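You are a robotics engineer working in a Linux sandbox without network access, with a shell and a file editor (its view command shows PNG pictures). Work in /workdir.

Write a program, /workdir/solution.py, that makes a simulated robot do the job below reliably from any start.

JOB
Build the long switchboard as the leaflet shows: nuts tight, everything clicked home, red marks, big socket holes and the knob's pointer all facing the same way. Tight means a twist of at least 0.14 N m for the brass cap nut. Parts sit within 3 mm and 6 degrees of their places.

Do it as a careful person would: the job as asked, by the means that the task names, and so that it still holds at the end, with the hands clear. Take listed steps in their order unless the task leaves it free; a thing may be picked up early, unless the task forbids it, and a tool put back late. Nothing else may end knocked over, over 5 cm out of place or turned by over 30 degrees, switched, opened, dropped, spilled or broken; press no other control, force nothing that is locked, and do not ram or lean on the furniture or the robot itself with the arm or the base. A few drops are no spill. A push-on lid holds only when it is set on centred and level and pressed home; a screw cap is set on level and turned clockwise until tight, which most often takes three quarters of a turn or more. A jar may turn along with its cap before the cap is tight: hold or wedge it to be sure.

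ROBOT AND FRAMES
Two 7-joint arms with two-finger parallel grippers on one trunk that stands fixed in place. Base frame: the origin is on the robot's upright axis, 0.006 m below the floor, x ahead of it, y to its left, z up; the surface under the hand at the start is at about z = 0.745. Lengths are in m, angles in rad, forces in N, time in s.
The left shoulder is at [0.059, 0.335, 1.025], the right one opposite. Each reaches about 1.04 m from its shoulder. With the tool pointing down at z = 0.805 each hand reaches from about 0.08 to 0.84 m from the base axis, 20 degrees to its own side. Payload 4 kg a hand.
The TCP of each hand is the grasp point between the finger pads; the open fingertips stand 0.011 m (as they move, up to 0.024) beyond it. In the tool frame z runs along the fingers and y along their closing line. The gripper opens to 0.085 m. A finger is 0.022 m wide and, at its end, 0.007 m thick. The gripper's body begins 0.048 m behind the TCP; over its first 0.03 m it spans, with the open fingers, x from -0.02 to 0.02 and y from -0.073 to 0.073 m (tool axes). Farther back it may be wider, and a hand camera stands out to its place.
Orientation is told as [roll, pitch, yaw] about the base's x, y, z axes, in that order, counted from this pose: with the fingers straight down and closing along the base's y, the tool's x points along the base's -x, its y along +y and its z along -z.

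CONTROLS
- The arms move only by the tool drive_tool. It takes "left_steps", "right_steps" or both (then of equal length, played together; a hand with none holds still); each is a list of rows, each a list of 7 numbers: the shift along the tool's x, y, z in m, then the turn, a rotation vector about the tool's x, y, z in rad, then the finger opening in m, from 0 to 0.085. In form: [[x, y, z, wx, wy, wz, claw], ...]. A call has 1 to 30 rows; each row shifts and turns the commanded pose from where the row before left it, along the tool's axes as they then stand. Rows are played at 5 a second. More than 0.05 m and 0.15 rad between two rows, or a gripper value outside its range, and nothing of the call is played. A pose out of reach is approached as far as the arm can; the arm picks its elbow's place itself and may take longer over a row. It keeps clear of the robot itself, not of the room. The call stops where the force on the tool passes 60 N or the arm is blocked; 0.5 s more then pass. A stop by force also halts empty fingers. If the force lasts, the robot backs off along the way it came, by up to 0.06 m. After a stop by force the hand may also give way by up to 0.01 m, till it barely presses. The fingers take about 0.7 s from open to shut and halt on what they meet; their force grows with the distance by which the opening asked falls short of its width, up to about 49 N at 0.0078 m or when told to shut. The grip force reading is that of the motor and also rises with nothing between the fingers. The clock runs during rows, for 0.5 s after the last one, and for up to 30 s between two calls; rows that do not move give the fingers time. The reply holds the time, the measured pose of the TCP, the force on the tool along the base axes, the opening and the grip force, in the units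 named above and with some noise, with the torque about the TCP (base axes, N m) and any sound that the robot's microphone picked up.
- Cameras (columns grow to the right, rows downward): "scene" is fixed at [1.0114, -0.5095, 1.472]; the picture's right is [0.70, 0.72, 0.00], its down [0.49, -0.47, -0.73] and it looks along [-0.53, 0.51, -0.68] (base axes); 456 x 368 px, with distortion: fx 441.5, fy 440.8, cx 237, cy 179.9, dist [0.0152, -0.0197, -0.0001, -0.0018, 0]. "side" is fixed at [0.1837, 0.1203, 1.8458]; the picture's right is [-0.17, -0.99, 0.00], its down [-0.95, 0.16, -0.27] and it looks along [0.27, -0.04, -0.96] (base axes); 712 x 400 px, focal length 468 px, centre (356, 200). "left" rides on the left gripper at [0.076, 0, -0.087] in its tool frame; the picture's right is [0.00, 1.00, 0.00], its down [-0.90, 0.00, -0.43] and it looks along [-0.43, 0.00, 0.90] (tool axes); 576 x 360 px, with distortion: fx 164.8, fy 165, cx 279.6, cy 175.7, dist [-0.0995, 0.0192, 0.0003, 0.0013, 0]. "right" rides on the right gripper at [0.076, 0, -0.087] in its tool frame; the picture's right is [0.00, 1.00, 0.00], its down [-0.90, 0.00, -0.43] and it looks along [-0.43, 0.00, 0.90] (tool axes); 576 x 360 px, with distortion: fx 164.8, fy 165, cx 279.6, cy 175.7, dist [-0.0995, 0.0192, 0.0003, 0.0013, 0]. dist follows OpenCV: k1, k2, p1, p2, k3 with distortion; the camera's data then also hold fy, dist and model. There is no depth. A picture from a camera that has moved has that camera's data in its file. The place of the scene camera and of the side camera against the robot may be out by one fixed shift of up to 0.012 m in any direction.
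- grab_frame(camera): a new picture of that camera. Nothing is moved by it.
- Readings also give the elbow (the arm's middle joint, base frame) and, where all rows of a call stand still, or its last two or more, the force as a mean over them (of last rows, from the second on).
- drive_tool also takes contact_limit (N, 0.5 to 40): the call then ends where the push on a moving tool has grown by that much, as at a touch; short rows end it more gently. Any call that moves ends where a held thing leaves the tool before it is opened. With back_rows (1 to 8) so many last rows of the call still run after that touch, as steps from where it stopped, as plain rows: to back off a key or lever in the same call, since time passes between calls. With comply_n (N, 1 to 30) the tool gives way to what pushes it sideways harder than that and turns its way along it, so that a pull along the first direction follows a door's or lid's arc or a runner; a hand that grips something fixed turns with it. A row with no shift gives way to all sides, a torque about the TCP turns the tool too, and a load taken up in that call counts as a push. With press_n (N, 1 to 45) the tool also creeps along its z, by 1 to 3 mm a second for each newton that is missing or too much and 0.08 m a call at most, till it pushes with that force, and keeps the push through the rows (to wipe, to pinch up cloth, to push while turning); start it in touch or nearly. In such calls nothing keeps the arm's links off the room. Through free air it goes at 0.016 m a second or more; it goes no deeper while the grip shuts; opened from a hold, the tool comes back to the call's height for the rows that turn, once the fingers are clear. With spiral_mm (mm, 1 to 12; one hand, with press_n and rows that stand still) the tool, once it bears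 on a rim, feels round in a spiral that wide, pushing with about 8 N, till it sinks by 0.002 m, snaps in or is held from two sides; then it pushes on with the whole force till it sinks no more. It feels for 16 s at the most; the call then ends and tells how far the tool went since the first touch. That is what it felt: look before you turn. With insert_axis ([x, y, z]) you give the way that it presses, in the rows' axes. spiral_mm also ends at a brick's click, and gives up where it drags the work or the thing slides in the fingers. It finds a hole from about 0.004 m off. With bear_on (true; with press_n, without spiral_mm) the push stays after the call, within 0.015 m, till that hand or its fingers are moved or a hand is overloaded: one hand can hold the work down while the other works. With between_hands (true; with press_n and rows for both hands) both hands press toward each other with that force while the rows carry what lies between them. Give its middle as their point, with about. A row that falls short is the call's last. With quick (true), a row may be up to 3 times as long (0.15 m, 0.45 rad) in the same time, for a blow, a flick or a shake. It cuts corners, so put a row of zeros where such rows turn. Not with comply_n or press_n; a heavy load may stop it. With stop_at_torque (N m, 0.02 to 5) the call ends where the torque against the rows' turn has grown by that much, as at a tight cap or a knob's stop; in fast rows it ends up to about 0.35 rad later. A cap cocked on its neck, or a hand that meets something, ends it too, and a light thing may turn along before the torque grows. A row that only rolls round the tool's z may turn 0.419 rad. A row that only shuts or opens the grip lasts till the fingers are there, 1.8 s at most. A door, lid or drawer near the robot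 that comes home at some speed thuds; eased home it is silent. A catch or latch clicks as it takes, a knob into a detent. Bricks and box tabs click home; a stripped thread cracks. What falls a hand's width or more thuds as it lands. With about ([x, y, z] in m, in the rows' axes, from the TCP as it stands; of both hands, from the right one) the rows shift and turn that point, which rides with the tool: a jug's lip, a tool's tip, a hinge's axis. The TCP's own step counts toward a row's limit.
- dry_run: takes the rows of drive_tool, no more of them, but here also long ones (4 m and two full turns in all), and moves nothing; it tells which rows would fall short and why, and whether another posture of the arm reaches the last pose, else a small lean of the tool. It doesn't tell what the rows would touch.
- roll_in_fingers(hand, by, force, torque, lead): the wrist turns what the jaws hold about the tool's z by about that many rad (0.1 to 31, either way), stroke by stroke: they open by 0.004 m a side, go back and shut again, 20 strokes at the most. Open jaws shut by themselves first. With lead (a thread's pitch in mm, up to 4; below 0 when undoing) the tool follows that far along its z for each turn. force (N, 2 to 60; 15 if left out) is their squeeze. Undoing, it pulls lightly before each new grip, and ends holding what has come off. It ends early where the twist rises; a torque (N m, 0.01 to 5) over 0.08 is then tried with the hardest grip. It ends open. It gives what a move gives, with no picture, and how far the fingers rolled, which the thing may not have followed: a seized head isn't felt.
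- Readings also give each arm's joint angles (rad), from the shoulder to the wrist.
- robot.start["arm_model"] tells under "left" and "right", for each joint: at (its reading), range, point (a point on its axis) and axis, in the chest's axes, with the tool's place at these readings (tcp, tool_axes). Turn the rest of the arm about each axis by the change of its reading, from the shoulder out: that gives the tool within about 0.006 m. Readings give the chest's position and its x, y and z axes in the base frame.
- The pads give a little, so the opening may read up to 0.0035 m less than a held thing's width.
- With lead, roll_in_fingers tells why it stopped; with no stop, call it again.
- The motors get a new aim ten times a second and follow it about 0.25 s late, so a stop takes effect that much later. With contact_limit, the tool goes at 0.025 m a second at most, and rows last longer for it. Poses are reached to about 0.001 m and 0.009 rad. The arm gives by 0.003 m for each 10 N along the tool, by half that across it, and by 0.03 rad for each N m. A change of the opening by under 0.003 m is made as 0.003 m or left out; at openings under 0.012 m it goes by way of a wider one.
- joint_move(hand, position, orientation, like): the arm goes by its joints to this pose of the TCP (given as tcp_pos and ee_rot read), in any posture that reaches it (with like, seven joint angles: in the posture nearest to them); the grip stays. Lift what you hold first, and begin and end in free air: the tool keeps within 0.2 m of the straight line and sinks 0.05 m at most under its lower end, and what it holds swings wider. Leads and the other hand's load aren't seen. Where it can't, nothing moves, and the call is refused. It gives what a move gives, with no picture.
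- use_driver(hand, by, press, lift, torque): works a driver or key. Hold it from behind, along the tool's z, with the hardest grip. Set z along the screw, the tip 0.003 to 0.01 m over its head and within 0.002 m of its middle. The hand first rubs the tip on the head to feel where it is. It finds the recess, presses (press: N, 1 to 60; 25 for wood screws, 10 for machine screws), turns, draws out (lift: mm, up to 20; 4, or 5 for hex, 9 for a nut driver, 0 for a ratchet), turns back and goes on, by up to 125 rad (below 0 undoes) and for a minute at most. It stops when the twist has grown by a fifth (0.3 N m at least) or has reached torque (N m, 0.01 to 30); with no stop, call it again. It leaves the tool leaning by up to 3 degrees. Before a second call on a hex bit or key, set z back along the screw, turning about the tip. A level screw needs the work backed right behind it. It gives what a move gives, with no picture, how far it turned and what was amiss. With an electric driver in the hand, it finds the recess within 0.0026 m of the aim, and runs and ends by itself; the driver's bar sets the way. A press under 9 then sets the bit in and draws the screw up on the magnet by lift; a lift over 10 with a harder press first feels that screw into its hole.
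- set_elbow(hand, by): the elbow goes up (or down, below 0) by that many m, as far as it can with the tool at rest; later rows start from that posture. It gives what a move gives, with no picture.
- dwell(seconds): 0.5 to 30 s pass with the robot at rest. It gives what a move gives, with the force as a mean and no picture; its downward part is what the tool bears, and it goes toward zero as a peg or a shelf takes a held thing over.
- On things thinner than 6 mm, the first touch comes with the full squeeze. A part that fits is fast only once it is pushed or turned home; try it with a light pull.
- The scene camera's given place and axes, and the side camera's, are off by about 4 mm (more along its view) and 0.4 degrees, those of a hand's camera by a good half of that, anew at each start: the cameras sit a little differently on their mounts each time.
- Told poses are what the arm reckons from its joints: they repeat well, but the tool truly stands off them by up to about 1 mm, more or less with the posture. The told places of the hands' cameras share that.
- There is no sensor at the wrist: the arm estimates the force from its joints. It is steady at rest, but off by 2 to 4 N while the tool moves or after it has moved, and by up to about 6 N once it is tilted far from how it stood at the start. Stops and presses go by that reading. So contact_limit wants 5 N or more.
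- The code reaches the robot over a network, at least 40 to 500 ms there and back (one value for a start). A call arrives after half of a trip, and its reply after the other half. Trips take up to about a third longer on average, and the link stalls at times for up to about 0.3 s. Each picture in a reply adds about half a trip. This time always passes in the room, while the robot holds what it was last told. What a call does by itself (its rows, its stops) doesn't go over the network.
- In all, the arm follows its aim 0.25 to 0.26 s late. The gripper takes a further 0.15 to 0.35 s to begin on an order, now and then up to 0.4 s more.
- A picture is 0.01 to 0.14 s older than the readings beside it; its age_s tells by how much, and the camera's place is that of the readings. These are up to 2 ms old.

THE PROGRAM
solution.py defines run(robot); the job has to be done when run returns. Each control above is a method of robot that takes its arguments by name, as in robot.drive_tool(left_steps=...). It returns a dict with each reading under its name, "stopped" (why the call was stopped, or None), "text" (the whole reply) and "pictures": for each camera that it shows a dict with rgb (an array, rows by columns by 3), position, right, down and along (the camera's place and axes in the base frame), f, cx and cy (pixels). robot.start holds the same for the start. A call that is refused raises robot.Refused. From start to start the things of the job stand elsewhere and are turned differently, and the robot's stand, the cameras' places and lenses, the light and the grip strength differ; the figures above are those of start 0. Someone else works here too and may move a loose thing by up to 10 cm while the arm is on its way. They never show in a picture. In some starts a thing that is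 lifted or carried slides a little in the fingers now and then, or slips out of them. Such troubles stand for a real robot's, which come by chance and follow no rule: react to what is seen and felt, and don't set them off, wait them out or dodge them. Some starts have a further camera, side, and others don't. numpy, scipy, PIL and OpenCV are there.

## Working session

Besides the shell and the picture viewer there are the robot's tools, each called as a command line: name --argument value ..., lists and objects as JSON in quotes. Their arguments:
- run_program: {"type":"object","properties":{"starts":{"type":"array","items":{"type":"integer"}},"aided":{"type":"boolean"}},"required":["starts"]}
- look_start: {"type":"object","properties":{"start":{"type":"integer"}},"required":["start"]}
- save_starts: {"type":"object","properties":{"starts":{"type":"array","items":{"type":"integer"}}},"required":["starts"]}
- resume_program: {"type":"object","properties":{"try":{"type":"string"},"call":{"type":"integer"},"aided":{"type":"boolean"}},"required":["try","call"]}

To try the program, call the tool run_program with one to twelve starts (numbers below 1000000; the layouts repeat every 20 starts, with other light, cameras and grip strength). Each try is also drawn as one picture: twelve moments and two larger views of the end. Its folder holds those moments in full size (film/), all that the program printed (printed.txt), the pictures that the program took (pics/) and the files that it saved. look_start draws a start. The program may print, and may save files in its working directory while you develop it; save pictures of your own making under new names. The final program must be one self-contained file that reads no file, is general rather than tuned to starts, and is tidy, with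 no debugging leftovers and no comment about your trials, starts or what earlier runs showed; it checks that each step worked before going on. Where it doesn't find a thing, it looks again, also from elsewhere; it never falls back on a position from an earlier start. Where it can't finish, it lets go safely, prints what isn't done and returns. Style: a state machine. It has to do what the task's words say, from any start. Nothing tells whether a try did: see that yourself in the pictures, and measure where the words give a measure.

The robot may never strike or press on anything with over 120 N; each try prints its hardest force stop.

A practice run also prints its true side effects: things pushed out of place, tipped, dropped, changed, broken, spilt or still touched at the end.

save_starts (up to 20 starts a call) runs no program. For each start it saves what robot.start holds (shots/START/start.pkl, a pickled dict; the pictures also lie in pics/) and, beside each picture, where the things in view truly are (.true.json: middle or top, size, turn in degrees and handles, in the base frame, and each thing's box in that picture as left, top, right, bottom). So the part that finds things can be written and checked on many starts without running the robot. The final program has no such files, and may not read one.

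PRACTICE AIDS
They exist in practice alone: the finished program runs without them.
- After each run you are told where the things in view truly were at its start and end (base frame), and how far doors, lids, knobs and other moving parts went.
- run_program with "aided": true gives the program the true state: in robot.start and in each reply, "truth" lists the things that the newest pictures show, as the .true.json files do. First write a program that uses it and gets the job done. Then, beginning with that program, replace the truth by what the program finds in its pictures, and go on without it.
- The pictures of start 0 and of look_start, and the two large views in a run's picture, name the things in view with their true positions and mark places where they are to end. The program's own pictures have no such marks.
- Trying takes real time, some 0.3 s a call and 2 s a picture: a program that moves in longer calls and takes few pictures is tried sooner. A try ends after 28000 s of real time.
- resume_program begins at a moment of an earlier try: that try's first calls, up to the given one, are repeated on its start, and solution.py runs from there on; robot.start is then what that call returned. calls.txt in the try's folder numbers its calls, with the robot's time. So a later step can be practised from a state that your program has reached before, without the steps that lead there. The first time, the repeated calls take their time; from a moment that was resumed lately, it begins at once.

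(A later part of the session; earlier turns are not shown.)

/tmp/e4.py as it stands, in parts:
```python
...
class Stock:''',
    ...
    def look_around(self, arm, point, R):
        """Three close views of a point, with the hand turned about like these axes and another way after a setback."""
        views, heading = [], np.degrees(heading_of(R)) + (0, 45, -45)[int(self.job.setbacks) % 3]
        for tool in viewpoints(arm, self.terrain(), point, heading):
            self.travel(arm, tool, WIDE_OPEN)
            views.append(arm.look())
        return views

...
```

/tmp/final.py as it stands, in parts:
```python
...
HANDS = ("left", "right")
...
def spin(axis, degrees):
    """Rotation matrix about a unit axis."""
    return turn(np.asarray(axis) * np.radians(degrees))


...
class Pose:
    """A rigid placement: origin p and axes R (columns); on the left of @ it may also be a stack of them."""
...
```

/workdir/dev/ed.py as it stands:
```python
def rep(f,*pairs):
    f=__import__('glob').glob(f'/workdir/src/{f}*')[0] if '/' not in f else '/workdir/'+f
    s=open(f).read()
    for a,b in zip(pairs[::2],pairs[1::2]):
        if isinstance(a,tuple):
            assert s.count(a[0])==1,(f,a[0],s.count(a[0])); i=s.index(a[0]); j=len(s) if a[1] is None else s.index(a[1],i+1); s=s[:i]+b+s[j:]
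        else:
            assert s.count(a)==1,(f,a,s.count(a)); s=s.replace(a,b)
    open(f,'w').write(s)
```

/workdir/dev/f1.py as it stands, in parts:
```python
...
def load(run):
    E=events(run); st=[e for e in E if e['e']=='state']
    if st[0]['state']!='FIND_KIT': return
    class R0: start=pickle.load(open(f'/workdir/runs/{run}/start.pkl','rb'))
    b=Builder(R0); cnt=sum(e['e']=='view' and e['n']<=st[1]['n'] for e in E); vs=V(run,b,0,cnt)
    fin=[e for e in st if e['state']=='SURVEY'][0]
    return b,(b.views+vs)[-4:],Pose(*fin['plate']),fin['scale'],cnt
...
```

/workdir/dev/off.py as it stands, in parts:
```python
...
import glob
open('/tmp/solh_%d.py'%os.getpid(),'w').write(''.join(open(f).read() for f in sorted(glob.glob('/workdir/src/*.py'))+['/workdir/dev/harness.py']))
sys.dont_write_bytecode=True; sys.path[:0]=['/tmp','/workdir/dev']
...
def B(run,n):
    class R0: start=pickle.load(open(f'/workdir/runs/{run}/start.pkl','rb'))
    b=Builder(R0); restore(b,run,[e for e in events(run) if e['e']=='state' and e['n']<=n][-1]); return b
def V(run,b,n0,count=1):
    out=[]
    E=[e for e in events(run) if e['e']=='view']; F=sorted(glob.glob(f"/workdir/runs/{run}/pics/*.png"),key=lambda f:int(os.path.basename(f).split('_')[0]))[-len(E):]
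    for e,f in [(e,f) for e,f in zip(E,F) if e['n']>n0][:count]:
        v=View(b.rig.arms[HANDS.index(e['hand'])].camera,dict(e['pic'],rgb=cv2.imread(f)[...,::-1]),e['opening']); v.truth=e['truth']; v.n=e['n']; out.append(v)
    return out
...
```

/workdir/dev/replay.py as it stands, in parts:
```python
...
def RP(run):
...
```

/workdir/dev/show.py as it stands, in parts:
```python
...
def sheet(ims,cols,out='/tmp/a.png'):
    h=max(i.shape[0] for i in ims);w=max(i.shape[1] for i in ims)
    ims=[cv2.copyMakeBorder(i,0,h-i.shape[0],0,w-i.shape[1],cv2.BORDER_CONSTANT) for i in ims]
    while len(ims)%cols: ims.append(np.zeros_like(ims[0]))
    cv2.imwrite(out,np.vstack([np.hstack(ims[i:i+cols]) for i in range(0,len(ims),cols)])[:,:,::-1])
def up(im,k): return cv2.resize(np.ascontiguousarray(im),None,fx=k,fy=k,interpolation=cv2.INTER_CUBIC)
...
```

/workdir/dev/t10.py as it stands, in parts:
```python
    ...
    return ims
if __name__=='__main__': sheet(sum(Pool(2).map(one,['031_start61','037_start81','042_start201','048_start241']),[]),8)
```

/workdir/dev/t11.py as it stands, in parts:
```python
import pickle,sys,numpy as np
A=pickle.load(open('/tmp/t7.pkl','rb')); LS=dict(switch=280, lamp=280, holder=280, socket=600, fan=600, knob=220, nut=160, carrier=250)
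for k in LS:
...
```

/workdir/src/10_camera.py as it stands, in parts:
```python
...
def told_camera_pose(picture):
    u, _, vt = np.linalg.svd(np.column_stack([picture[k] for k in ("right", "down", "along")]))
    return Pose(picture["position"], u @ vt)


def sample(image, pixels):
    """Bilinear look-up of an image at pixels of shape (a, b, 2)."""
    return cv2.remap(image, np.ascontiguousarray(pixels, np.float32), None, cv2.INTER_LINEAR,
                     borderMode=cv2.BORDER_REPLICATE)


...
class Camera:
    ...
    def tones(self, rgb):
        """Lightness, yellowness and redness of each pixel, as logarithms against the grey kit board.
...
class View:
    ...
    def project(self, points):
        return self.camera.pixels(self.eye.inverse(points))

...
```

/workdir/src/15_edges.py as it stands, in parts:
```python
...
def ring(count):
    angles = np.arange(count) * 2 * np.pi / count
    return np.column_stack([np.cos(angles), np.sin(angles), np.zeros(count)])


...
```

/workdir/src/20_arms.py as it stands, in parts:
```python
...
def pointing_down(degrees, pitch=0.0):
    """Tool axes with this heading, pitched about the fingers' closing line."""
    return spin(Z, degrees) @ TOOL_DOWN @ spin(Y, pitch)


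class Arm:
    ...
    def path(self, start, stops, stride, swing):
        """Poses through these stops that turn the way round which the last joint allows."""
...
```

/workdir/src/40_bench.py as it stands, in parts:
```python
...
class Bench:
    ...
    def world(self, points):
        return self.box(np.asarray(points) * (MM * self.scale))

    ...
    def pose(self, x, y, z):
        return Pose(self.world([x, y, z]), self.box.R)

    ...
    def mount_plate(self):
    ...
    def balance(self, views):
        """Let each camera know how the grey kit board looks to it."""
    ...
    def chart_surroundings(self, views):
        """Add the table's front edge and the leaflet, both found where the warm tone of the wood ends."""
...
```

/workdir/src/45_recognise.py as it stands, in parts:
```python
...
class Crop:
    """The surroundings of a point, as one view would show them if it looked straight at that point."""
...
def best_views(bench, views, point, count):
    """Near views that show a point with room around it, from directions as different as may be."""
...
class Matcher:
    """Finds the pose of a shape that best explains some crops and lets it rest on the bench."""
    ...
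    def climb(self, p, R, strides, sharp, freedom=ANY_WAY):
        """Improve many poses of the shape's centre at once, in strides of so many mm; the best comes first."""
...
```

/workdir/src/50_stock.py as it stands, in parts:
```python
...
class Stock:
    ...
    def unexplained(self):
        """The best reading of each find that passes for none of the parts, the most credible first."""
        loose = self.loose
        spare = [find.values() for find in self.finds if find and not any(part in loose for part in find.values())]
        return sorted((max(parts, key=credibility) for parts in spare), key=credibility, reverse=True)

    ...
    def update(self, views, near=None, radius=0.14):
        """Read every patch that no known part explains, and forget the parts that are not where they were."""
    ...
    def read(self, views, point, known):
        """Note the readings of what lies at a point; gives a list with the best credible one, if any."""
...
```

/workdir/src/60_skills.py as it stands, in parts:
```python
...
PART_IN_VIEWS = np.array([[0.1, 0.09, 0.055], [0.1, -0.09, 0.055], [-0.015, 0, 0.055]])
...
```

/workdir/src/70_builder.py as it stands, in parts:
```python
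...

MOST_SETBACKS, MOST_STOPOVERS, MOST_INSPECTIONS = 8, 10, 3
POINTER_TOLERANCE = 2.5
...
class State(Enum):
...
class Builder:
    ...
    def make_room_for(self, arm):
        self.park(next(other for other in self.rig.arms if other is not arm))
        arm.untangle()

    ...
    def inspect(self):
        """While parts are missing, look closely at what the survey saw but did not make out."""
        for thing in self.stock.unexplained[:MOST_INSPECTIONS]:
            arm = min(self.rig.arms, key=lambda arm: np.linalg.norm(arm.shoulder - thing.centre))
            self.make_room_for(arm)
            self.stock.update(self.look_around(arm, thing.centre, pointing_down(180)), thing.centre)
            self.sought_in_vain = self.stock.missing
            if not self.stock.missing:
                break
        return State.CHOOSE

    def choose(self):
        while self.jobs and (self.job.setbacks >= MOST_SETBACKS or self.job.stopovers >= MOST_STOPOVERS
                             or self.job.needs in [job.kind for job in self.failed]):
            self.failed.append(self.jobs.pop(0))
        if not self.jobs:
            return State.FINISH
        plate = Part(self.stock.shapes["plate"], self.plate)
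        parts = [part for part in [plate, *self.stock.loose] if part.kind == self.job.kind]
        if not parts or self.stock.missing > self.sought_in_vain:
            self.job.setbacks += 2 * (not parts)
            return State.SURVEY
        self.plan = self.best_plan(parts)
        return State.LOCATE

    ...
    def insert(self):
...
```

run_program --starts '[249,88,90,79,217,234,81,61]' --aided true

```text
start 249: the program ran to its end; ended at 230 s after 142 calls; force stops 0; side effects: none; picture: runs/049_start249/film.png
truly, at the start (base frame, m): long cover plate middle [0.371, 0.102, 0.763], turned -85.0 degrees; brass cap nut middle [0.394, -0.148, 0.755], turned 42.0 degrees; brass cap nut middle [0.565, -0.302, 0.755], turned 37.0 degrees; clip-in socket middle [0.503, -0.118, 0.76], turned -85.0 degrees; clip-in socket middle [0.598, -0.184, 0.747], turned -153.0 degrees; clip-in switch middle [0.541, 0.503, 0.748], turned 166.0 degrees; clip-in switch middle [0.577, 0.373, 0.748], turned 177.0 degrees; clip-in switch middle [0.45, 0.443, 0.762], turned -106.0 degrees; clip-in switch middle [0.46, 0.339, 0.762], turned -85.0 degrees; clip-in switch middle [0.43, 0.554, 0.748], turned 52.0 degrees; fuse holder middle [0.288, 0.369, 0.759], turned -62.0 degrees; pilot lamp module middle [0.26, 0.253, 0.748], turned 180.0 degrees; fan speed module middle [0.374, -0.301, 0.765], turned 9.0 degrees; fuse carrier middle [0.291, -0.125, 0.743], turned -153.0 degrees; fan speed knob middle [0.44, -0.176, 0.756], turned -72.0 degrees; long varnished back box middle [0.481, 0.113, 0.778], turned -85.0 degrees
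truly, at the end (base frame, m): long cover plate middle [0.482, 0.112, 0.795], turned -85.0 degrees; brass cap nut middle [0.394, -0.148, 0.755], turned 42.0 degrees; brass cap nut middle [0.565, -0.302, 0.755], turned 37.0 degrees; clip-in socket middle [0.503, -0.118, 0.76], turned -85.0 degrees; clip-in socket middle [0.598, -0.184, 0.747], turned -153.0 degrees; clip-in switch middle [0.541, 0.503, 0.748], turned 166.0 degrees; clip-in switch middle [0.577, 0.373, 0.748], turned 177.0 degrees; clip-in switch middle [0.45, 0.443, 0.762], turned -106.0 degrees; clip-in switch middle [0.46, 0.339, 0.762], turned -85.0 degrees; clip-in switch middle [0.43, 0.554, 0.748], turned 52.0 degrees; fuse holder middle [0.288, 0.369, 0.759], turned -62.0 degrees; pilot lamp module middle [0.26, 0.253, 0.748], turned 180.0 degrees; fan speed module middle [0.374, -0.301, 0.765], turned 9.0 degrees; fuse carrier middle [0.291, -0.125, 0.743], turned -153.0 degrees; fan speed knob middle [0.44, -0.176, 0.756], turned -72.0 degrees; long varnished back box middle [0.481, 0.113, 0.778], turned -85.0 degrees

start 88: the program ran to its end; ended at 238 s after 142 calls; force stops 0; side effects: none; picture: runs/049_start88/film.png
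truly, at the start (base frame, m): long cover plate middle [0.614, -0.009, 0.763], turned -83.0 degrees; brass cap nut middle [0.675, -0.379, 0.755], turned -179.0 degrees; brass cap nut middle [0.697, -0.324, 0.755], turned 43.0 degrees; clip-in socket middle [0.746, -0.218, 0.761], turned -83.0 degrees; clip-in socket middle [0.853, -0.356, 0.747], turned 60.0 degrees; clip-in switch middle [0.765, 0.315, 0.749], turned 96.0 degrees; clip-in switch middle [0.682, 0.324, 0.762], turned 97.0 degrees; clip-in switch middle [0.75, 0.237, 0.76], turned 137.0 degrees; clip-in switch middle [0.763, 0.386, 0.749], turned -177.0 degrees; clip-in switch middle [0.481, 0.417, 0.746], turned -100.0 degrees; fuse holder middle [0.499, 0.206, 0.747], turned -2.0 degrees; pilot lamp module middle [0.617, 0.298, 0.761], turned 25.0 degrees; fan speed module middle [0.763, -0.365, 0.767], turned -83.0 degrees; fuse carrier middle [0.708, -0.43, 0.744], turned -39.0 degrees; fan speed knob middle [0.591, -0.388, 0.756], turned -84.0 degrees; switchboard kit board middle [0.661, -0.003, 0.752], turned -83.0 degrees
truly, at the end (base frame, m): long cover plate middle [0.719, 0.004, 0.794], turned -83.0 degrees; brass cap nut middle [0.675, -0.379, 0.755], turned -179.0 degrees; brass cap nut middle [0.697, -0.324, 0.755], turned 43.0 degrees; clip-in socket middle [0.746, -0.218, 0.761], turned -83.0 degrees; clip-in socket middle [0.853, -0.356, 0.747], turned 60.0 degrees; clip-in switch middle [0.765, 0.315, 0.749], turned 96.0 degrees; clip-in switch middle [0.682, 0.324, 0.762], turned 97.0 degrees; clip-in switch middle [0.75, 0.237, 0.76], turned 137.0 degrees; clip-in switch middle [0.763, 0.386, 0.749], turned -177.0 degrees; clip-in switch middle [0.481, 0.417, 0.746],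 turned -100.0 degrees; fuse holder middle [0.499, 0.206, 0.747], turned -2.0 degrees; pilot lamp module middle [0.617, 0.298, 0.761], turned 25.0 degrees; fan speed module middle [0.763, -0.365, 0.767], turned -83.0 degrees; fuse carrier middle [0.708, -0.43, 0.744], turned -39.0 degrees; fan speed knob middle [0.591, -0.388, 0.756], turned -84.0 degrees; long varnished back box middle [0.719, 0.003, 0.777], turned -83.0 degrees

start 90: the program ran to its end; ended at 197 s after 129 calls; force stops 0; side effects: none; picture: runs/049_start90/film.png
truly, at the start (base frame, m): long cover plate middle [0.609, 0.005, 0.761], turned -84.0 degrees; brass cap nut middle [0.614, -0.32, 0.753], turned -50.0 degrees; brass cap nut middle [0.543, -0.364, 0.741], turned -165.0 degrees; clip-in socket middle [0.739, -0.21, 0.758], turned -84.0 degrees; clip-in socket middle [0.841, -0.346, 0.745], turned 35.0 degrees; clip-in switch middle [0.772, 0.363, 0.754], turned 95.0 degrees; clip-in switch middle [0.683, 0.364, 0.759], turned 99.0 degrees; clip-in switch middle [0.775, 0.225, 0.746], turned -158.0 degrees; clip-in switch middle [0.692, 0.271, 0.759], turned -105.0 degrees; clip-in switch middle [0.581, 0.327, 0.759], turned -41.0 degrees; fuse holder middle [0.671, 0.472, 0.745], turned -11.0 degrees; pilot lamp module middle [0.754, 0.445, 0.746], turned 76.0 degrees; fan speed module middle [0.753, -0.36, 0.764], turned -84.0 degrees; fuse carrier middle [0.515, -0.009, 0.741], turned 158.0 degrees; fan speed knob middle [0.653, -0.399, 0.754], turned 71.0 degrees; switchboard kit board middle [0.657, 0.009, 0.749], turned -84.0 degrees
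truly, at the end (base frame, m): long cover plate middle [0.716, 0.015, 0.792], turned -84.0 degrees; brass cap nut middle [0.614, -0.32, 0.753], turned -50.0 degrees; brass cap nut middle [0.543, -0.364, 0.741], turned -165.0 degrees; clip-in socket middle [0.739, -0.21, 0.758], turned -84.0 degrees; clip-in socket middle [0.841, -0.346, 0.745], turned 35.0 degrees; clip-in switch middle [0.772, 0.363, 0.754], turned 95.0 degrees; clip-in switch middle [0.683, 0.364, 0.759], turned 99.0 degrees; clip-in switch middle [0.775, 0.225, 0.746], turned -158.0 degrees; clip-in switch middle [0.692, 0.271, 0.759], turned -105.0 degrees; clip-in switch middle [0.581, 0.327, 0.759], turned -41.0 degrees; fuse holder middle [0.671, 0.472, 0.745], turned -11.0 degrees; pilot lamp module middle [0.754, 0.445, 0.746], turned 76.0 degrees; fan speed module middle [0.753, -0.36, 0.764], turned -84.0 degrees; fuse carrier middle [0.515, -0.009, 0.741], turned 158.0 degrees; fan speed knob middle [0.653, -0.399, 0.754], turned 71.0 degrees; long varnished back box middle [0.717, 0.015, 0.775], turned -84.0 degrees

start 79: the program ran to its end; ended at 205 s after 135 calls; force stops 0; side effects: none; picture: runs/049_start79/film.png
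truly, at the start (base frame, m): long cover plate middle [0.481, -0.033, 0.769], turned -86.0 degrees; brass cap nut middle [0.406, -0.29, 0.749], turned 14.0 degrees; brass cap nut middle [0.493, -0.408, 0.761], turned 98.0 degrees; clip-in socket middle [0.607, -0.253, 0.766], turned -86.0 degrees; clip-in socket middle [0.612, -0.329, 0.766], turned 94.0 degrees; clip-in switch middle [0.563, 0.278, 0.763], turned -174.0 degrees; clip-in switch middle [0.663, 0.311, 0.754], turned 36.0 degrees; clip-in switch middle [0.661, 0.177, 0.751], turned 4.0 degrees; clip-in switch middle [0.573, 0.198, 0.768], turned -86.0 degrees; clip-in switch middle [0.639, 0.438, 0.754], turned -121.0 degrees; fuse holder middle [0.374, 0.172, 0.759], turned 74.0 degrees; pilot lamp module middle [0.472, 0.423, 0.752], turned 94.0 degrees; fan speed module middle [0.695, -0.283, 0.765], turned -134.0 degrees; fuse carrier middle [0.416, -0.086, 0.761], turned -75.0 degrees; fan speed knob middle [0.495, -0.322, 0.762], turned -12.0 degrees; long varnished back box middle [0.59, -0.025, 0.783], turned -86.0 degrees
truly, at the end (base frame, m): long cover plate middle [0.59, -0.024, 0.8], turned -86.0 degrees; brass cap nut middle [0.406, -0.29, 0.749], turned 14.0 degrees; brass cap nut middle [0.493, -0.408, 0.761], turned 98.0 degrees; clip-in socket middle [0.607, -0.253, 0.766], turned -86.0 degrees; clip-in socket middle [0.612, -0.329, 0.766], turned 94.0 degrees; clip-in switch middle [0.563, 0.278, 0.763], turned -174.0 degrees; clip-in switch middle [0.663, 0.311, 0.754], turned 36.0 degrees; clip-in switch middle [0.661, 0.177, 0.751], turned 4.0 degrees; clip-in switch middle [0.573, 0.198, 0.768], turned -86.0 degrees; clip-in switch middle [0.639, 0.438, 0.754], turned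 -121.0 degrees; fuse holder middle [0.374, 0.172, 0.759], turned 74.0 degrees; pilot lamp module middle [0.472, 0.423, 0.752], turned 94.0 degrees; fan speed module middle [0.695, -0.283, 0.765], turned -134.0 degrees; fuse carrier middle [0.416, -0.086, 0.761], turned -75.0 degrees; fan speed knob middle [0.495, -0.322, 0.762], turned -12.0 degrees; long varnished back box middle [0.59, -0.025, 0.783], turned -86.0 degrees

start 217: the program ran to its end; ended at 184 s after 130 calls; force stops 0; side effects: none; picture: runs/049_start217/film.png
truly, at the start (base frame, m): long cover plate middle [0.468, -0.098, 0.77], turned -94.0 degrees; brass cap nut middle [0.473, -0.519, 0.75], turned 110.0 degrees; brass cap nut middle [0.394, -0.409, 0.762], turned 53.0 degrees; clip-in socket middle [0.559, -0.328, 0.767], turned -94.0 degrees; clip-in socket middle [0.446, -0.335, 0.765], turned -29.0 degrees; clip-in switch middle [0.59, 0.131, 0.768], turned 52.0 degrees; clip-in switch middle [0.679, 0.261, 0.755], turned 120.0 degrees; clip-in switch middle [0.673, 0.186, 0.755], turned 41.0 degrees; clip-in switch middle [0.652, -0.102, 0.755], turned -149.0 degrees; clip-in switch middle [0.485, 0.328, 0.755], turned 81.0 degrees; fuse holder middle [0.405, 0.34, 0.753], turned -161.0 degrees; pilot lamp module middle [0.599, 0.333, 0.755], turned -63.0 degrees; fan speed module middle [0.55, -0.475, 0.773], turned -94.0 degrees; fuse carrier middle [0.586, -0.542, 0.75], turned 58.0 degrees; fan speed knob middle [0.655, -0.35, 0.751], turned -83.0 degrees; long varnished back box middle [0.574, -0.105, 0.784], turned -94.0 degrees
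truly, at the end (base frame, m): long cover plate middle [0.574, -0.104, 0.8], turned -94.0 degrees; brass cap nut middle [0.473, -0.519, 0.75], turned 110.0 degrees; brass cap nut middle [0.394, -0.409, 0.762], turned 53.0 degrees; clip-in socket middle [0.559, -0.328, 0.767], turned -94.0 degrees; clip-in socket middle [0.446, -0.335, 0.765], turned -29.0 degrees; clip-in switch middle [0.59, 0.131, 0.768], turned 52.0 degrees; clip-in switch middle [0.679, 0.261, 0.755], turned 120.0 degrees; clip-in switch middle [0.673, 0.186, 0.755], turned 41.0 degrees; clip-in switch middle [0.652, -0.102, 0.755], turned -149.0 degrees; clip-in switch middle [0.485, 0.328, 0.755], turned 81.0 degrees; fuse holder middle [0.405, 0.34, 0.753], turned -161.0 degrees; pilot lamp module middle [0.599, 0.333, 0.755], turned -63.0 degrees; fan speed module middle [0.55, -0.475, 0.773], turned -94.0 degrees; fuse carrier middle [0.586, -0.542, 0.75], turned 58.0 degrees; fan speed knob middle [0.655, -0.35, 0.751], turned -83.0 degrees; long varnished back box middle [0.574, -0.105, 0.784], turned -94.0 degrees

start 234: the program ran to its end; ended at 211 s after 128 calls; force stops 0; side effects: none; picture: runs/049_start234/film.png
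truly, at the start (base frame, m): long cover plate middle [0.357, 0.071, 0.763], turned -86.0 degrees; brass cap nut middle [0.291, -0.229, 0.744], turned -134.0 degrees; brass cap nut middle [0.428, -0.288, 0.755], turned -109.0 degrees; clip-in socket middle [0.478, -0.144, 0.76], turned -86.0 degrees; clip-in socket middle [0.34, -0.338, 0.758], turned 161.0 degrees; clip-in switch middle [0.555, 0.37, 0.748], turned 2.0 degrees; clip-in switch middle [0.471, 0.454, 0.76], turned 7.0 degrees; clip-in switch middle [0.527, 0.478, 0.748], turned 125.0 degrees; clip-in switch middle [0.533, 0.165, 0.748], turned 167.0 degrees; clip-in switch middle [0.23, 0.283, 0.746], turned -166.0 degrees; fuse holder middle [0.292, 0.505, 0.747], turned -142.0 degrees; pilot lamp module middle [0.392, 0.543, 0.748], turned -10.0 degrees; fan speed module middle [0.548, -0.342, 0.757], turned 10.0 degrees; fuse carrier middle [0.28, -0.119, 0.749], turned -120.0 degrees; fan speed knob middle [0.481, -0.231, 0.756], turned -131.0 degrees; switchboard leaflet middle [0.673, 0.204, 0.872], turned -87.0 degrees
truly, at the end (base frame, m): long cover plate middle [0.464, 0.078, 0.793], turned -86.0 degrees; brass cap nut middle [0.291, -0.229, 0.744], turned -134.0 degrees; brass cap nut middle [0.428, -0.288, 0.755], turned -109.0 degrees; clip-in socket middle [0.478, -0.144, 0.76], turned -86.0 degrees; clip-in socket middle [0.34, -0.338, 0.758], turned 161.0 degrees; clip-in switch middle [0.555, 0.37, 0.748], turned 2.0 degrees; clip-in switch middle [0.471, 0.454, 0.76], turned 7.0 degrees; clip-in switch middle [0.527, 0.478, 0.748], turned 125.0 degrees; clip-in switch middle [0.533, 0.165, 0.748], turned 167.0 degrees; clip-in switch middle [0.23, 0.283, 0.746], turned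 -166.0 degrees; fuse holder middle [0.292, 0.505, 0.747], turned -142.0 degrees; pilot lamp module middle [0.392, 0.543, 0.748], turned -10.0 degrees; fan speed module middle [0.548, -0.342, 0.757], turned 9.0 degrees; fuse carrier middle [0.28, -0.119, 0.749], turned -120.0 degrees; fan speed knob middle [0.481, -0.231, 0.756], turned -131.0 degrees; long varnished back box middle [0.463, 0.078, 0.777], turned -86.0 degrees

start 81: the program ran to its end; ended at 196 s after 117 calls; force stops 0; side effects: none; picture: runs/049_start81/film.png
truly, at the start (base frame, m): long cover plate middle [0.44, 0.041, 0.768], turned -85.0 degrees; brass cap nut middle [0.412, -0.316, 0.76], turned 81.0 degrees; brass cap nut middle [0.491, -0.239, 0.76], turned -96.0 degrees; clip-in socket middle [0.565, -0.171, 0.765], turned -85.0 degrees; clip-in socket middle [0.665, -0.258, 0.759], turned 28.0 degrees; clip-in switch middle [0.511, 0.423, 0.767], turned -85.0 degrees; clip-in switch middle [0.611, 0.34, 0.754], turned 166.0 degrees; clip-in switch middle [0.523, 0.364, 0.766], turned -165.0 degrees; clip-in switch middle [0.525, 0.267, 0.767], turned -85.0 degrees; clip-in switch middle [0.328, 0.128, 0.754], turned 177.0 degrees; fuse holder middle [0.465, 0.299, 0.764], turned -164.0 degrees; pilot lamp module middle [0.313, 0.394, 0.754], turned 114.0 degrees; fan speed module middle [0.579, -0.318, 0.772], turned -85.0 degrees; fuse carrier middle [0.456, -0.174, 0.76], turned 172.0 degrees; fan speed knob middle [0.672, -0.35, 0.75], turned -30.0 degrees; long varnished back box middle [0.545, 0.051, 0.782], turned -85.0 degrees
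truly, at the end (base frame, m): long cover plate middle [0.546, 0.051, 0.799], turned -85.0 degrees; brass cap nut middle [0.412, -0.316, 0.76], turned 81.0 degrees; brass cap nut middle [0.491, -0.239, 0.76], turned -96.0 degrees; clip-in socket middle [0.565, -0.171, 0.765], turned -85.0 degrees; clip-in socket middle [0.665, -0.258, 0.759], turned 28.0 degrees; clip-in switch middle [0.511, 0.423, 0.767], turned -85.0 degrees; clip-in switch middle [0.611, 0.34, 0.754], turned 166.0 degrees; clip-in switch middle [0.523, 0.364, 0.766], turned -164.0 degrees; clip-in switch middle [0.525, 0.267, 0.767], turned -85.0 degrees; clip-in switch middle [0.328, 0.128, 0.754], turned 177.0 degrees; fuse holder middle [0.465, 0.299, 0.764], turned -164.0 degrees; pilot lamp module middle [0.313, 0.394, 0.754], turned 114.0 degrees; fan speed module middle [0.579, -0.318, 0.772], turned -85.0 degrees; fuse carrier middle [0.456, -0.174, 0.76], turned 172.0 degrees; fan speed knob middle [0.672, -0.35, 0.75], turned -30.0 degrees; long varnished back box middle [0.545, 0.051, 0.782], turned -85.0 degrees

start 61: the program ran to its end; ended at 171 s after 114 calls; force stops 0; side effects: none; picture: runs/049_start61/film.png
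truly, at the start (base frame, m): long cover plate middle [0.44, 0.041, 0.768], turned -85.0 degrees; brass cap nut middle [0.412, -0.316, 0.76], turned 81.0 degrees; brass cap nut middle [0.491, -0.239, 0.76], turned -96.0 degrees; clip-in socket middle [0.565, -0.171, 0.765], turned -85.0 degrees; clip-in socket middle [0.665, -0.258, 0.759], turned 28.0 degrees; clip-in switch middle [0.511, 0.423, 0.767], turned -85.0 degrees; clip-in switch middle [0.611, 0.34, 0.754], turned 166.0 degrees; clip-in switch middle [0.523, 0.364, 0.766], turned -165.0 degrees; clip-in switch middle [0.525, 0.267, 0.767], turned -85.0 degrees; clip-in switch middle [0.328, 0.128, 0.754], turned 177.0 degrees; fuse holder middle [0.465, 0.299, 0.764], turned -164.0 degrees; pilot lamp module middle [0.313, 0.394, 0.754], turned 114.0 degrees; fan speed module middle [0.579, -0.318, 0.772], turned -85.0 degrees; fuse carrier middle [0.456, -0.174, 0.76], turned 172.0 degrees; fan speed knob middle [0.672, -0.35, 0.75], turned -30.0 degrees; long varnished back box middle [0.545, 0.051, 0.782], turned -85.0 degrees
truly, at the end (base frame, m): long cover plate middle [0.545, 0.05, 0.799], turned -85.0 degrees; brass cap nut middle [0.412, -0.316, 0.76], turned 81.0 degrees; brass cap nut middle [0.491, -0.239, 0.76], turned -96.0 degrees; clip-in socket middle [0.565, -0.171, 0.765], turned -85.0 degrees; clip-in socket middle [0.665, -0.258, 0.759], turned 28.0 degrees; clip-in switch middle [0.511, 0.423, 0.767], turned -85.0 degrees; clip-in switch middle [0.611, 0.34, 0.754], turned 166.0 degrees; clip-in switch middle [0.523, 0.364, 0.766], turned -164.0 degrees; clip-in switch middle [0.525, 0.267, 0.767], turned -85.0 degrees; clip-in switch middle [0.328, 0.128, 0.754], turned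 177.0 degrees; fuse holder middle [0.465, 0.299, 0.764], turned -164.0 degrees; pilot lamp module middle [0.313, 0.394, 0.754], turned 114.0 degrees; fan speed module middle [0.579, -0.318, 0.772], turned -85.0 degrees; fuse carrier middle [0.456, -0.174, 0.76], turned 172.0 degrees; fan speed knob middle [0.672, -0.35, 0.75], turned -30.0 degrees; long varnished back box middle [0.545, 0.05, 0.782], turned -85.0 degrees
```

```bash
cd /workdir && cat src/*.py > solution.py; for d in runs/049_*; do echo == $d; cut -c1-260 $d/log.txt | grep -v "touch\|hold <\|   in "; done
```

```text
== runs/049_start217
@3 62s CALIBRATE k0.966 missing 14 cpu 2 MB 126 
   survey missing 0 unexplained []
@43 94s SURVEY k0.966 missing 2 cpu 19 MB 211 
   close [('holder', array([-447., -208.,  -45.]), 1177, '<[0.8 0.3 0.5] yaw0 tilt79>')] missing 1
   close [('nut', array([435., -77., -49.]), 326, '<[-0.6 -0.6  1. ] yaw-109 tilt0>')] missing 0
@76 143s INSPECT k0.966 missing 0 cpu 22 MB 211 
@102 152s plate at +0 mm [   0. -109.  -28.] t1 sc0 r FIT c2 w74 gap5 off0 d6 th0 lean 1/0 <[ 1.  -0.5  0.9] yaw-0 tilt0>
== runs/049_start234
@3 76s CALIBRATE k0.964 missing 14 cpu 1 MB 126 
   survey missing 0 unexplained []
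@45 115s SURVEY k0.964 missing 3 cpu 19 MB 212 
   close [('knob', array([322.,  -3., -38.]), 430, '<[ 0.7 -0.7 -0.4] yaw168 tilt0>')] missing 2
   close [('nut', array([ 306., -200.,  -50.]), 343, '<[ 0.3 -0.5 -0.4] yaw-34 tilt0>')] missing 0
@77 162s INSPECT k0.964 missing 0 cpu 22 MB 212 
@99 177s plate at +0 mm [  -1. -110.  -29.] t1 sc0 l FIT c3 w74 gap5 off0 d6 th0 lean 1/0 <[ 0.8 -0.2  0.2] yaw-0 tilt0>
== runs/049_start249
@3 72s CALIBRATE k1.004 missing 14 cpu 1 MB 126 
   survey missing 0 unexplained []
@44 105s SURVEY k1.004 missing 3 cpu 20 MB 212 
   close [('lamp', array([-160., -207.,  -42.]), 1204, '<[-0.1 -0.  -1.3] yaw-0 tilt0>')] missing 2
   close [('carrier', array([ 218., -212.,  -50.]), 774, '<[-0.7 -0.5 -0.5] yaw90 tilt90>')] missing 1
   close [('switch', array([-252.,  120.,  -48.]), 857, '<[1.  2.8 1.7] yaw180 tilt180>')] missing 0
@74 185s INSPECT k1.004 missing 0 cpu 24 MB 212 
@116 194s plate at +0 mm [   0. -110.  -30.] t1 sc0 l FIT c3 w77 gap4 off0 d6 th0 lean 1/0 <[ 1.2 -0.5  0.1] yaw0 tilt0>
== runs/049_start61
@3 66s CALIBRATE k0.963 missing 14 cpu 1 MB 126 
   survey missing 1 unexplained [('carrier', array([ 224., -113.,  -34.]), 367)]
@44 92s SURVEY k0.963 missing 1 cpu 22 MB 214 
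   close [('carrier', array([ 224., -114.,  -38.]), 669, '<[-0.7 -0.2 -0.1] yaw90 tilt90>')] missing 1
@74 128s INSPECT k0.963 missing 1 cpu 24 MB 214 
@85 138s plate at +0 mm [  -1. -110.  -29.] t1 sc0 l FIT c3 w74 gap5 off0 d6 th0 lean 1/0 <[-0.5  0.1  0.3] yaw0 tilt0>
== runs/049_start79
@3 68s CALIBRATE k0.990 missing 14 cpu 1 MB 126 
   survey missing 0 unexplained []
@42 101s SURVEY k0.990 missing 3 cpu 20 MB 211 
   close [('holder', array([-215., -204.,  -37.]), 1461, '<[ 0.6  1.  -0.5] yaw2 tilt24>')] missing 2
   close [('switch', array([-307.,   -7.,  -31.]), 479, '<[ 0.8 -0.1  1.7] yaw-2 tilt70>')] missing 1
   close [('nut', array([ 379., -127.,  -37.]), 376, '<[-0.8 -0.2  0.6] yaw76 tilt0>')] missing 0
@74 166s INSPECT k0.990 missing 0 cpu 24 MB 211 
@109 173s plate at +0 mm [  -0. -109.  -29.] t0 sc0 r FIT c4 w76 gap5 off0 d6 th0 lean 0/0 <[ 0.9 -0.1  0.5] yaw0 tilt0>
== runs/049_start81
@3 75s CALIBRATE k0.964 missing 14 cpu 1 MB 126 
   survey missing 1 unexplained [('holder', array([327., 102., -37.]), 685)]
@45 110s SURVEY k0.964 missing 1 cpu 21 MB 213 
   close [('socket', array([329.,  97., -36.]), 1793, '<[-0.4  0.1  0.8] yaw-1 tilt65>')] missing 0
@76 146s INSPECT k0.964 missing 0 cpu 23 MB 213 
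@87 161s plate at +0 mm [  -1. -110.  -29.] t1 sc0 l FIT c3 w74 gap5 off0 d6 th0 lean 1/0 <[-0.7  0.5  0.2] yaw0 tilt0>
== runs/049_start88
@3 77s CALIBRATE k0.965 missing 14 cpu 1 MB 126 
   survey missing 0 unexplained []
@44 112s SURVEY k0.965 missing 3 cpu 20 MB 212 
   close [('socket', array([231.,  -1., -31.]), 2342, '<[-1.1 -0.1 -1.4] yaw-0 tilt0>')] missing 2
   close [('switch', array([-334.,    0.,  -27.]), 1364, '<[ 0.2 -0.8 -0.7] yaw-0 tilt0>')] missing 1
   close [('knob', array([ 388., -181.,  -38.]), 663, '<[-1.  -0.5 -0.7] yaw1 tilt0>')] missing 0
@75 186s INSPECT k0.965 missing 0 cpu 25 MB 212 
@111 199s plate at +0 mm [   1. -110.  -29.] t0 sc0 l FIT c9 w74 gap5 off0 d4 th15 lean 15/15 <[ 0.2 -1.   1. ] yaw-0 tilt0>
== runs/049_start90
@3 67s CALIBRATE k0.981 missing 14 cpu 1 MB 126 
   survey missing 0 unexplained []
@44 96s SURVEY k0.981 missing 2 cpu 18 MB 212 
   close [('switch', array([-347.,   93.,  -35.]), 1034, '<[-0.9 -0.3 -0.8] yaw0 tilt54>')] missing 1
   close [('fan', array([384.,  -1., -29.]), 2213, '<[ 0.2  0.1 -0.5] yaw-0 tilt0>')] missing 0
@74 151s INSPECT k0.981 missing 0 cpu 21 MB 212 
@100 165s plate at +0 mm [  -1. -110.  -29.] t0 sc0 l FIT c10 w75 gap5 off-0 d6 th15 lean 15/15 <[ 0.5 -0.5  0.3] yaw-0 tilt0>
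```

```bash
cd /workdir && cat > /tmp/e6.py <<'EOF'
import sys; sys.path.insert(0,'/workdir/dev')
from ed import rep
rep('70',('        for thing in self.stock.unexplained[:MOST','    def choose'),
'''        things = self.stock.unexplained
        for _ in range(MOST_INSPECTIONS):
            if not things or not self.stock.missing:
                break
            spot = things[0].centre
            arm = min(self.rig.arms, key=lambda arm: np.linalg.norm(arm.shoulder - spot))
            self.make_room_for(arm)
            self.stock.update(self.look_around(arm, spot, pointing_down(180)), spot)
            self.sought_in_vain = self.stock.missing
            things = [thing for thing in things + self.stock.unexplained if np.linalg.norm(thing.centre - spot) > 0.03]
        return State.CHOOSE

''','8, 10, 3','8, 10, 4')
EOF
python3 /tmp/e6.py; cd dev; cat > t12.py <<'EOF'
from off import *
run='049_start234'; b=B(run,77); vs=V(run,b,77,3); c=b.bench.world([322,-3,-38]); print([a.camera.grey for a in b.rig.arms])
b.stock.finds=[]; b.stock.read(vs,c,[]); p=b.stock.finds[-1]['knob']; print(p.pose.tilt,p.score)
crops=[Crop(b.bench,v,c) for v in vs]; m=Matcher(b.bench,crops,p.shape)
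for over in (0,180):
    P,R,s=m.climb(p.centre,np.array([spin(Y,over)@spin(Z,d) for d in range(0,360,20)]),(1.5,1,.7,.5),True); print(over,s[:3],np.degrees(np.arctan2(R[0,1,0],R[0,0,0])))
print([t['yaw'] for t in vs[0].truth if 'knob' in t['name']])
ims=[up(cr.rgb[36:-36,36:-36],4) for cr in crops]+[up(np.uint8(np.dstack([np.clip(128+800*v.camera.tones(cr.rgb)[2],0,255)]*3))[36:-36,36:-36],4) for v,cr in zip(vs,crops)]
sheet(ims,3)
EOF
python t12.py; cat ../src/35_shapes.py | head -100
```

```text
[array([132., 119., 115.], dtype=float32), array([185., 178., 173.], dtype=float32)]
180.0 424.35257901355953
0 [414.2 414.2 388.2] -131.72788562650118
180 [425.4 425.1 424.5] 147.94822395713652
[-131.0]
# ---------------------------------------------------------------------------
# The loose parts: origin in the middle of the top face, y toward the mark; sizes in mm before scaling
# ---------------------------------------------------------------------------

# The paints; the light comes from above, so a white face looks dimmer where it slants or is steep
WHITE, SLANT, STEEP, DARK, BRASS, RED, SPOT, TINT, HOLE = range(9)


def spread_directions(count):
    """Unit vectors spread evenly over the sphere."""
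    height = 1 - (2 * np.arange(count) + 1) / count
    angle = np.arange(count) * np.pi * (3 - np.sqrt(5))
    return np.column_stack([*(np.sqrt(1 - height ** 2) * [np.cos(angle), np.sin(angle)]), height])


def midpoints(length, pitch):
    """Evenly spaced fractions of a length, at most a pitch apart."""
    count = int(length / pitch) + 1
    return (np.arange(count) + 0.5) / count


class Prism:
    """A convex solid of one paint: a polygon drawn out from a top to a bottom height."""

    def __init__(self, polygon, top, bottom, paint):
        self.polygon, self.top, self.bottom, self.paint = polygon, top, bottom, paint
        self.sides = np.roll(polygon, -1, 0) - polygon
        self.normals = np.vstack([unit(np.cross(self.sides, Z)), Z, -Z])
        self.offsets = np.r_[np.sum(self.normals[:-2] * polygon, 1), top, -bottom]
        self.corners = np.vstack([polygon + Z * top, polygon + Z * bottom])

    def skin(self, pitch):
        """Rows of point, normal, paint and area."""
        low, size = self.polygon.min(0), np.ptp(self.polygon, axis=0)
        grid = low + size * np.array([(a, b, 0) for a in midpoints(size[0], pitch) for b in midpoints(size[1], pitch)])
        lid = grid[(grid @ self.normals[:-2].T < self.offsets[:-2]).all(1)]
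        cell = size[0] * size[1] / len(grid)
        faces = [(lid + Z * self.top, Z, cell), (lid + Z * self.bottom, -Z, cell)]
        height = self.top - self.bottom
        for start, side, normal in zip(self.polygon, self.sides, self.normals):
            length = np.linalg.norm(side)
            points = [start + side * a + Z * (self.bottom + height * b)
                      for a in midpoints(length, pitch) for b in midpoints(height, pitch)]
            faces.append((points, normal, length * height / len(points)))
        return np.array([[*p, *normal, self.paint, area] for points, normal, area in faces for p in points])

    def edges(self, pitch):
        """Rows of point, the normals of the two faces that meet there, and length."""
        lines, walls = [], self.normals[:-2]
        for start, side, wall, before in zip(self.polygon, self.sides, walls, np.roll(walls, 1, 0)):
            lines.append((start + Z * self.top, side, Z, wall))
            if self.top - self.bottom > 0.5:
                lines.append((start + Z * self.bottom, side, -Z, wall))
                lines.append((start + Z * self.bottom, Z * (self.top - self.bottom), before, wall))
        return np.array([[*(start + way * t), *a, *b, np.linalg.norm(way) / len(fractions)]
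                         for start, way, a, b in lines
                         for fractions in [midpoints(np.linalg.norm(way), pitch)] for t in fractions])

    def hides(self, points, direction):
        """Which rays from these points along one direction run through the solid."""
        rate = self.normals @ direction + 1e-9
        crossing = (self.offsets[:, None] - self.normals @ points.T) / rate[:, None]
        return np.maximum(crossing[rate < 0].max(0), 0) + 0.05 < crossing[rate > 0].min(0)


def block(width, length, top, bottom, paint=WHITE, at=(0, 0)):
    square = np.array([[-1, -1, 0], [1, -1, 0], [1, 1, 0], [-1, 1, 0]]) / 2
    return Prism(square * [width, length, 0] + [*at, 0], top, bottom, paint)


def disc(diameter, top, bottom, paint=WHITE, at=(0, 0)):
    return Prism(ring(20 if diameter > 10 else 8) * diameter / 2 + [*at, 0], top, bottom, paint)


def module(width, *rest):
    return [block(width, 55, 0, -FLANGE), *rest]


def plate_around(first, second, width, length):
    """The plate with two cut-outs: the stretch between them, the four bars that bound them, and the two ends."""
    bar, end = (PLATE_SIZE[1] - length) / 2, (PLATE_SIZE[0] + width) / 2
    between, *ends = [block(b - a - width, PLATE_SIZE[1], 0, -PLATE_THICKNESS, at=((a + b) / 2, 0))
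                      for a, b in ((first, second), (-end, first), (second, end))]
    bars = [block(width, bar, 0, -PLATE_THICKNESS, at=(x, side * (length + bar) / 2))
            for x in (first, second) for side in (-1, 1)]
    return [between, *bars, *ends]


FLANGE = 4.3
SOLIDS = dict(
    plate=plate_around(*(x for kind, x in SLOTS if kind == "socket"), *CUTOUT_SIZE["socket"]),
    switch=module(21.9, block(11.3, 33.7, -FLANGE, -14.5), block(13, 26, 1.8, 0), block(10, 2, -14.5, -20.8),
                  *(block(6, 6, -14.5, -20.8, BRASS, (0, y)) for y in (-9.5, 9.5))),
    lamp=module(21.9, block(14.2, 21, -FLANGE, -20.8), block(13, 21, 2.8, 0, RED)),
    holder=module(21.9, block(15.6, 31.6, -FLANGE, -20.8), block(10, 25.5, 0.2, 0, SPOT)),
    socket=module(44.2, block(31, 34, -FLANGE, -14.5), block(26, 28, -14.5, -20.8)),
    fan=module(44.2, block(35.7, 29, -FLANGE, -20.8, DARK), disc(5.8, 12.6, 0)),
    knob=[disc(26, 0, -15.7)],
    nut=[disc(18.8, -1.7, -12.3, BRASS), disc(13, 0, -13.7, BRASS)],
    carrier=[block(13.7, 31.4, 0, -13, DARK), block(9.3, 25, -13, -27.6),
```

View /tmp/a.png

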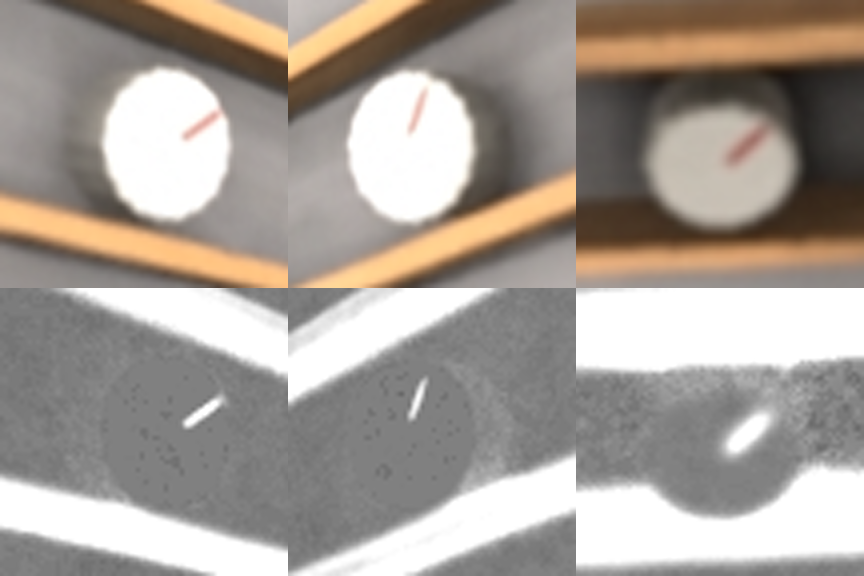

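```bash
cd /workdir/dev && sed -n 100,184p ../src/35_shapes.py | grep -n -i -B1 -A6 "MARKS =" ; cat > t13.py <<'EOF'
from replay import *
from multiprocessing import Pool
def contrast(views,knob):
    spokes = knob.pose(ring(120)[:, None] * np.linspace(4, 11, 15)[:, None] * knob.shape.size)
    r = np.mean([view.camera.tones(sample(view.rgb, view.project(spokes)))[2] for view in views], (0, 2)); return r.max()-np.median(r)
def one(a):
    run=a[0]; b,W,i=RP(run); vs=W(i,18); b.bench.balance(vs); b.bench.chart_surroundings(vs); out=[]
    c=b.bench.world([p[1] for p in a[2] if p[0]=='knob'][0]); sets=[('survey',vs,c)]
    tools=[told_camera_pose(json.load(open(f)))@b.rig.arms[HANDS.index(h)].camera.told_mount.inverse for f,h in zip(W.F,W.H)]
    for k in range(i+18,len(tools)-2):
        P=np.array([t(o) for t,o in zip(tools[k:k+3],PART_IN_VIEWS)])
        if np.abs(P[:,:2]-c[:2]).max()<.02: sets.append(('close',W(k,3),c)); break
    for name,vs,c in sets:
        if name=='close': b.bench.mount_plate()
        b.stock.finds=[]; b.stock.read(vs,c,[]); p=b.stock.finds[-1].get('knob')
        if not p: continue
        t=p.pose.tilt
        if t>90: p=replace(p,pose=p.pose@Pose(2*p.shape.centre,spin(Y,180)))
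        out.append((run,name,t,contrast(best_views(b.bench,vs,c,4),p)))
    return out
if __name__=='__main__':
    A=sum(Pool(2).map(one,pickle.load(open('/tmp/t7.pkl','rb')),1),[]); L={}
    for r,n,t,c in A: L.setdefault(int(r[9:])%20,[]).append('%s t%.0f:%.2f'%(n[0],t,c))
    for k in sorted(L): print(k,*L[k],sep='  ')
EOF
time python t13.py
```

```text
4-# Small dark spots and red tints that tell the sides apart: (paint, x, y, z, facing up or down, weight)
5:MARKS = dict(
6-    switch=[(TINT, x, 10, 2.8, 1, 40) for x in (-3, 0, 3)] + [(SPOT, 0, y, -20.8, -1, 60) for y in (-9.5, 9.5)],
7-    holder=[(SPOT, 0, y, 0.2, 1, 50) for y in (-3, 0, 3)],
8-    socket=[(HOLE, x, y, 0, 1, 90) for x, y in ((0, 11.5), (-9, -1.7), (9, -1.7), (-8.2, -10.5), (8.2, -10.5))],
9-    fan=[(SPOT, x, y, 0, 1, 30) for x, y in ((0, 17), (15, 8), (15, -8.5), (0, -16), (-15, -8.5),
10-                                             (-5, -22), (0, -22), (5, -22))],
11-    knob=[(TINT, 0, y, 0, 1, 70) for y in (4, 7, 10)] + [(HOLE, 0, 0, -15.7, -1, 150)],
0  s t0:0.20  c t0:0.27  s t0:0.31  c t0:0.43  s t0:0.38  c t0:0.39  s t0:0.51  c t0:0.41
1  s t0:0.41  c t0:0.43  s t0:0.29  c t0:0.37  s t0:0.42  c t0:0.49  s t0:0.45  c t0:0.49
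2  s t0:0.24  c t0:0.34  s t0:0.40  c t0:0.53  s t0:0.29  c t0:0.41  s t0:0.37  c t0:0.42
3  s t0:0.39  c t0:0.47  s t0:0.42  c t0:0.40  s t0:0.35  c t0:0.35  s t0:0.24  c t0:0.32
4  s t0:0.30  c t0:0.53  s t0:0.32  c t0:0.43  s t0:0.19  c t0:0.27  s t0:0.23  c t0:0.37
5  s t90:0.01  c t90:0.09  s t90:0.02  c t90:0.09  s t90:0.01  c t90:0.11  s t90:0.02  c t90:0.14
6  s t42:0.11  c t37:0.37  s t39:0.06  c t35:0.25  s t42:0.07  c t36:0.26  s t41:0.11  c t37:0.42
7  s t0:0.54  c t0:0.67  s t0:0.36  c t0:0.43  s t0:0.44  c t0:0.54  s t0:0.31  c t0:0.41
8  s t0:0.32  s t0:0.42  c t0:0.45  s t0:0.26  c t0:0.32  s t0:0.29  c t0:0.36
9  s t0:0.34  c t0:0.42  s t0:0.40  c t0:0.55  s t0:0.48  c t0:0.48  s t0:0.28  c t0:0.39
10  s t0:0.41  c t0:0.51  s t0:0.51  c t0:0.58  s t0:0.39  c t0:0.49  s t0:0.34  c t0:0.39
11  s t0:0.23  c t0:0.32  s t0:0.33  c t0:0.49  s t0:0.36  c t0:0.47  s t0:0.48
12  s t0:0.43  c t0:0.61  s t0:0.37  c t0:0.59  s t0:0.39  c t0:0.58
13  s t0:0.23  c t0:0.32  s t0:0.27  c t0:0.43  s t0:0.28  c t0:0.44
14  s t0:0.35  c t0:0.52  s t0:0.33  c t0:0.50  s t180:0.10  c t135:0.08
15  s t0:0.33  c t0:0.40  s t0:0.49  c t0:0.62  s t0:0.36  c t0:0.51
16  s t0:0.22  c t0:0.34  s t0:0.26  c t0:0.48  s t0:0.19  c t0:0.34
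17  s t0:0.27  c t0:0.43  s t0:0.26  c t0:0.39  s t0:0.38  c t0:0.46
18  s t0:0.35  c t0:0.58  s t0:0.29  c t0:0.47  s t0:0.35  c t0:0.54
19  s t0:0.24  c t0:0.37  s t0:0.27  c t0:0.39  s t0:0.24  c t0:0.34
real	3m2.142s
user	4m17.110s
sys	0m4.009s
```

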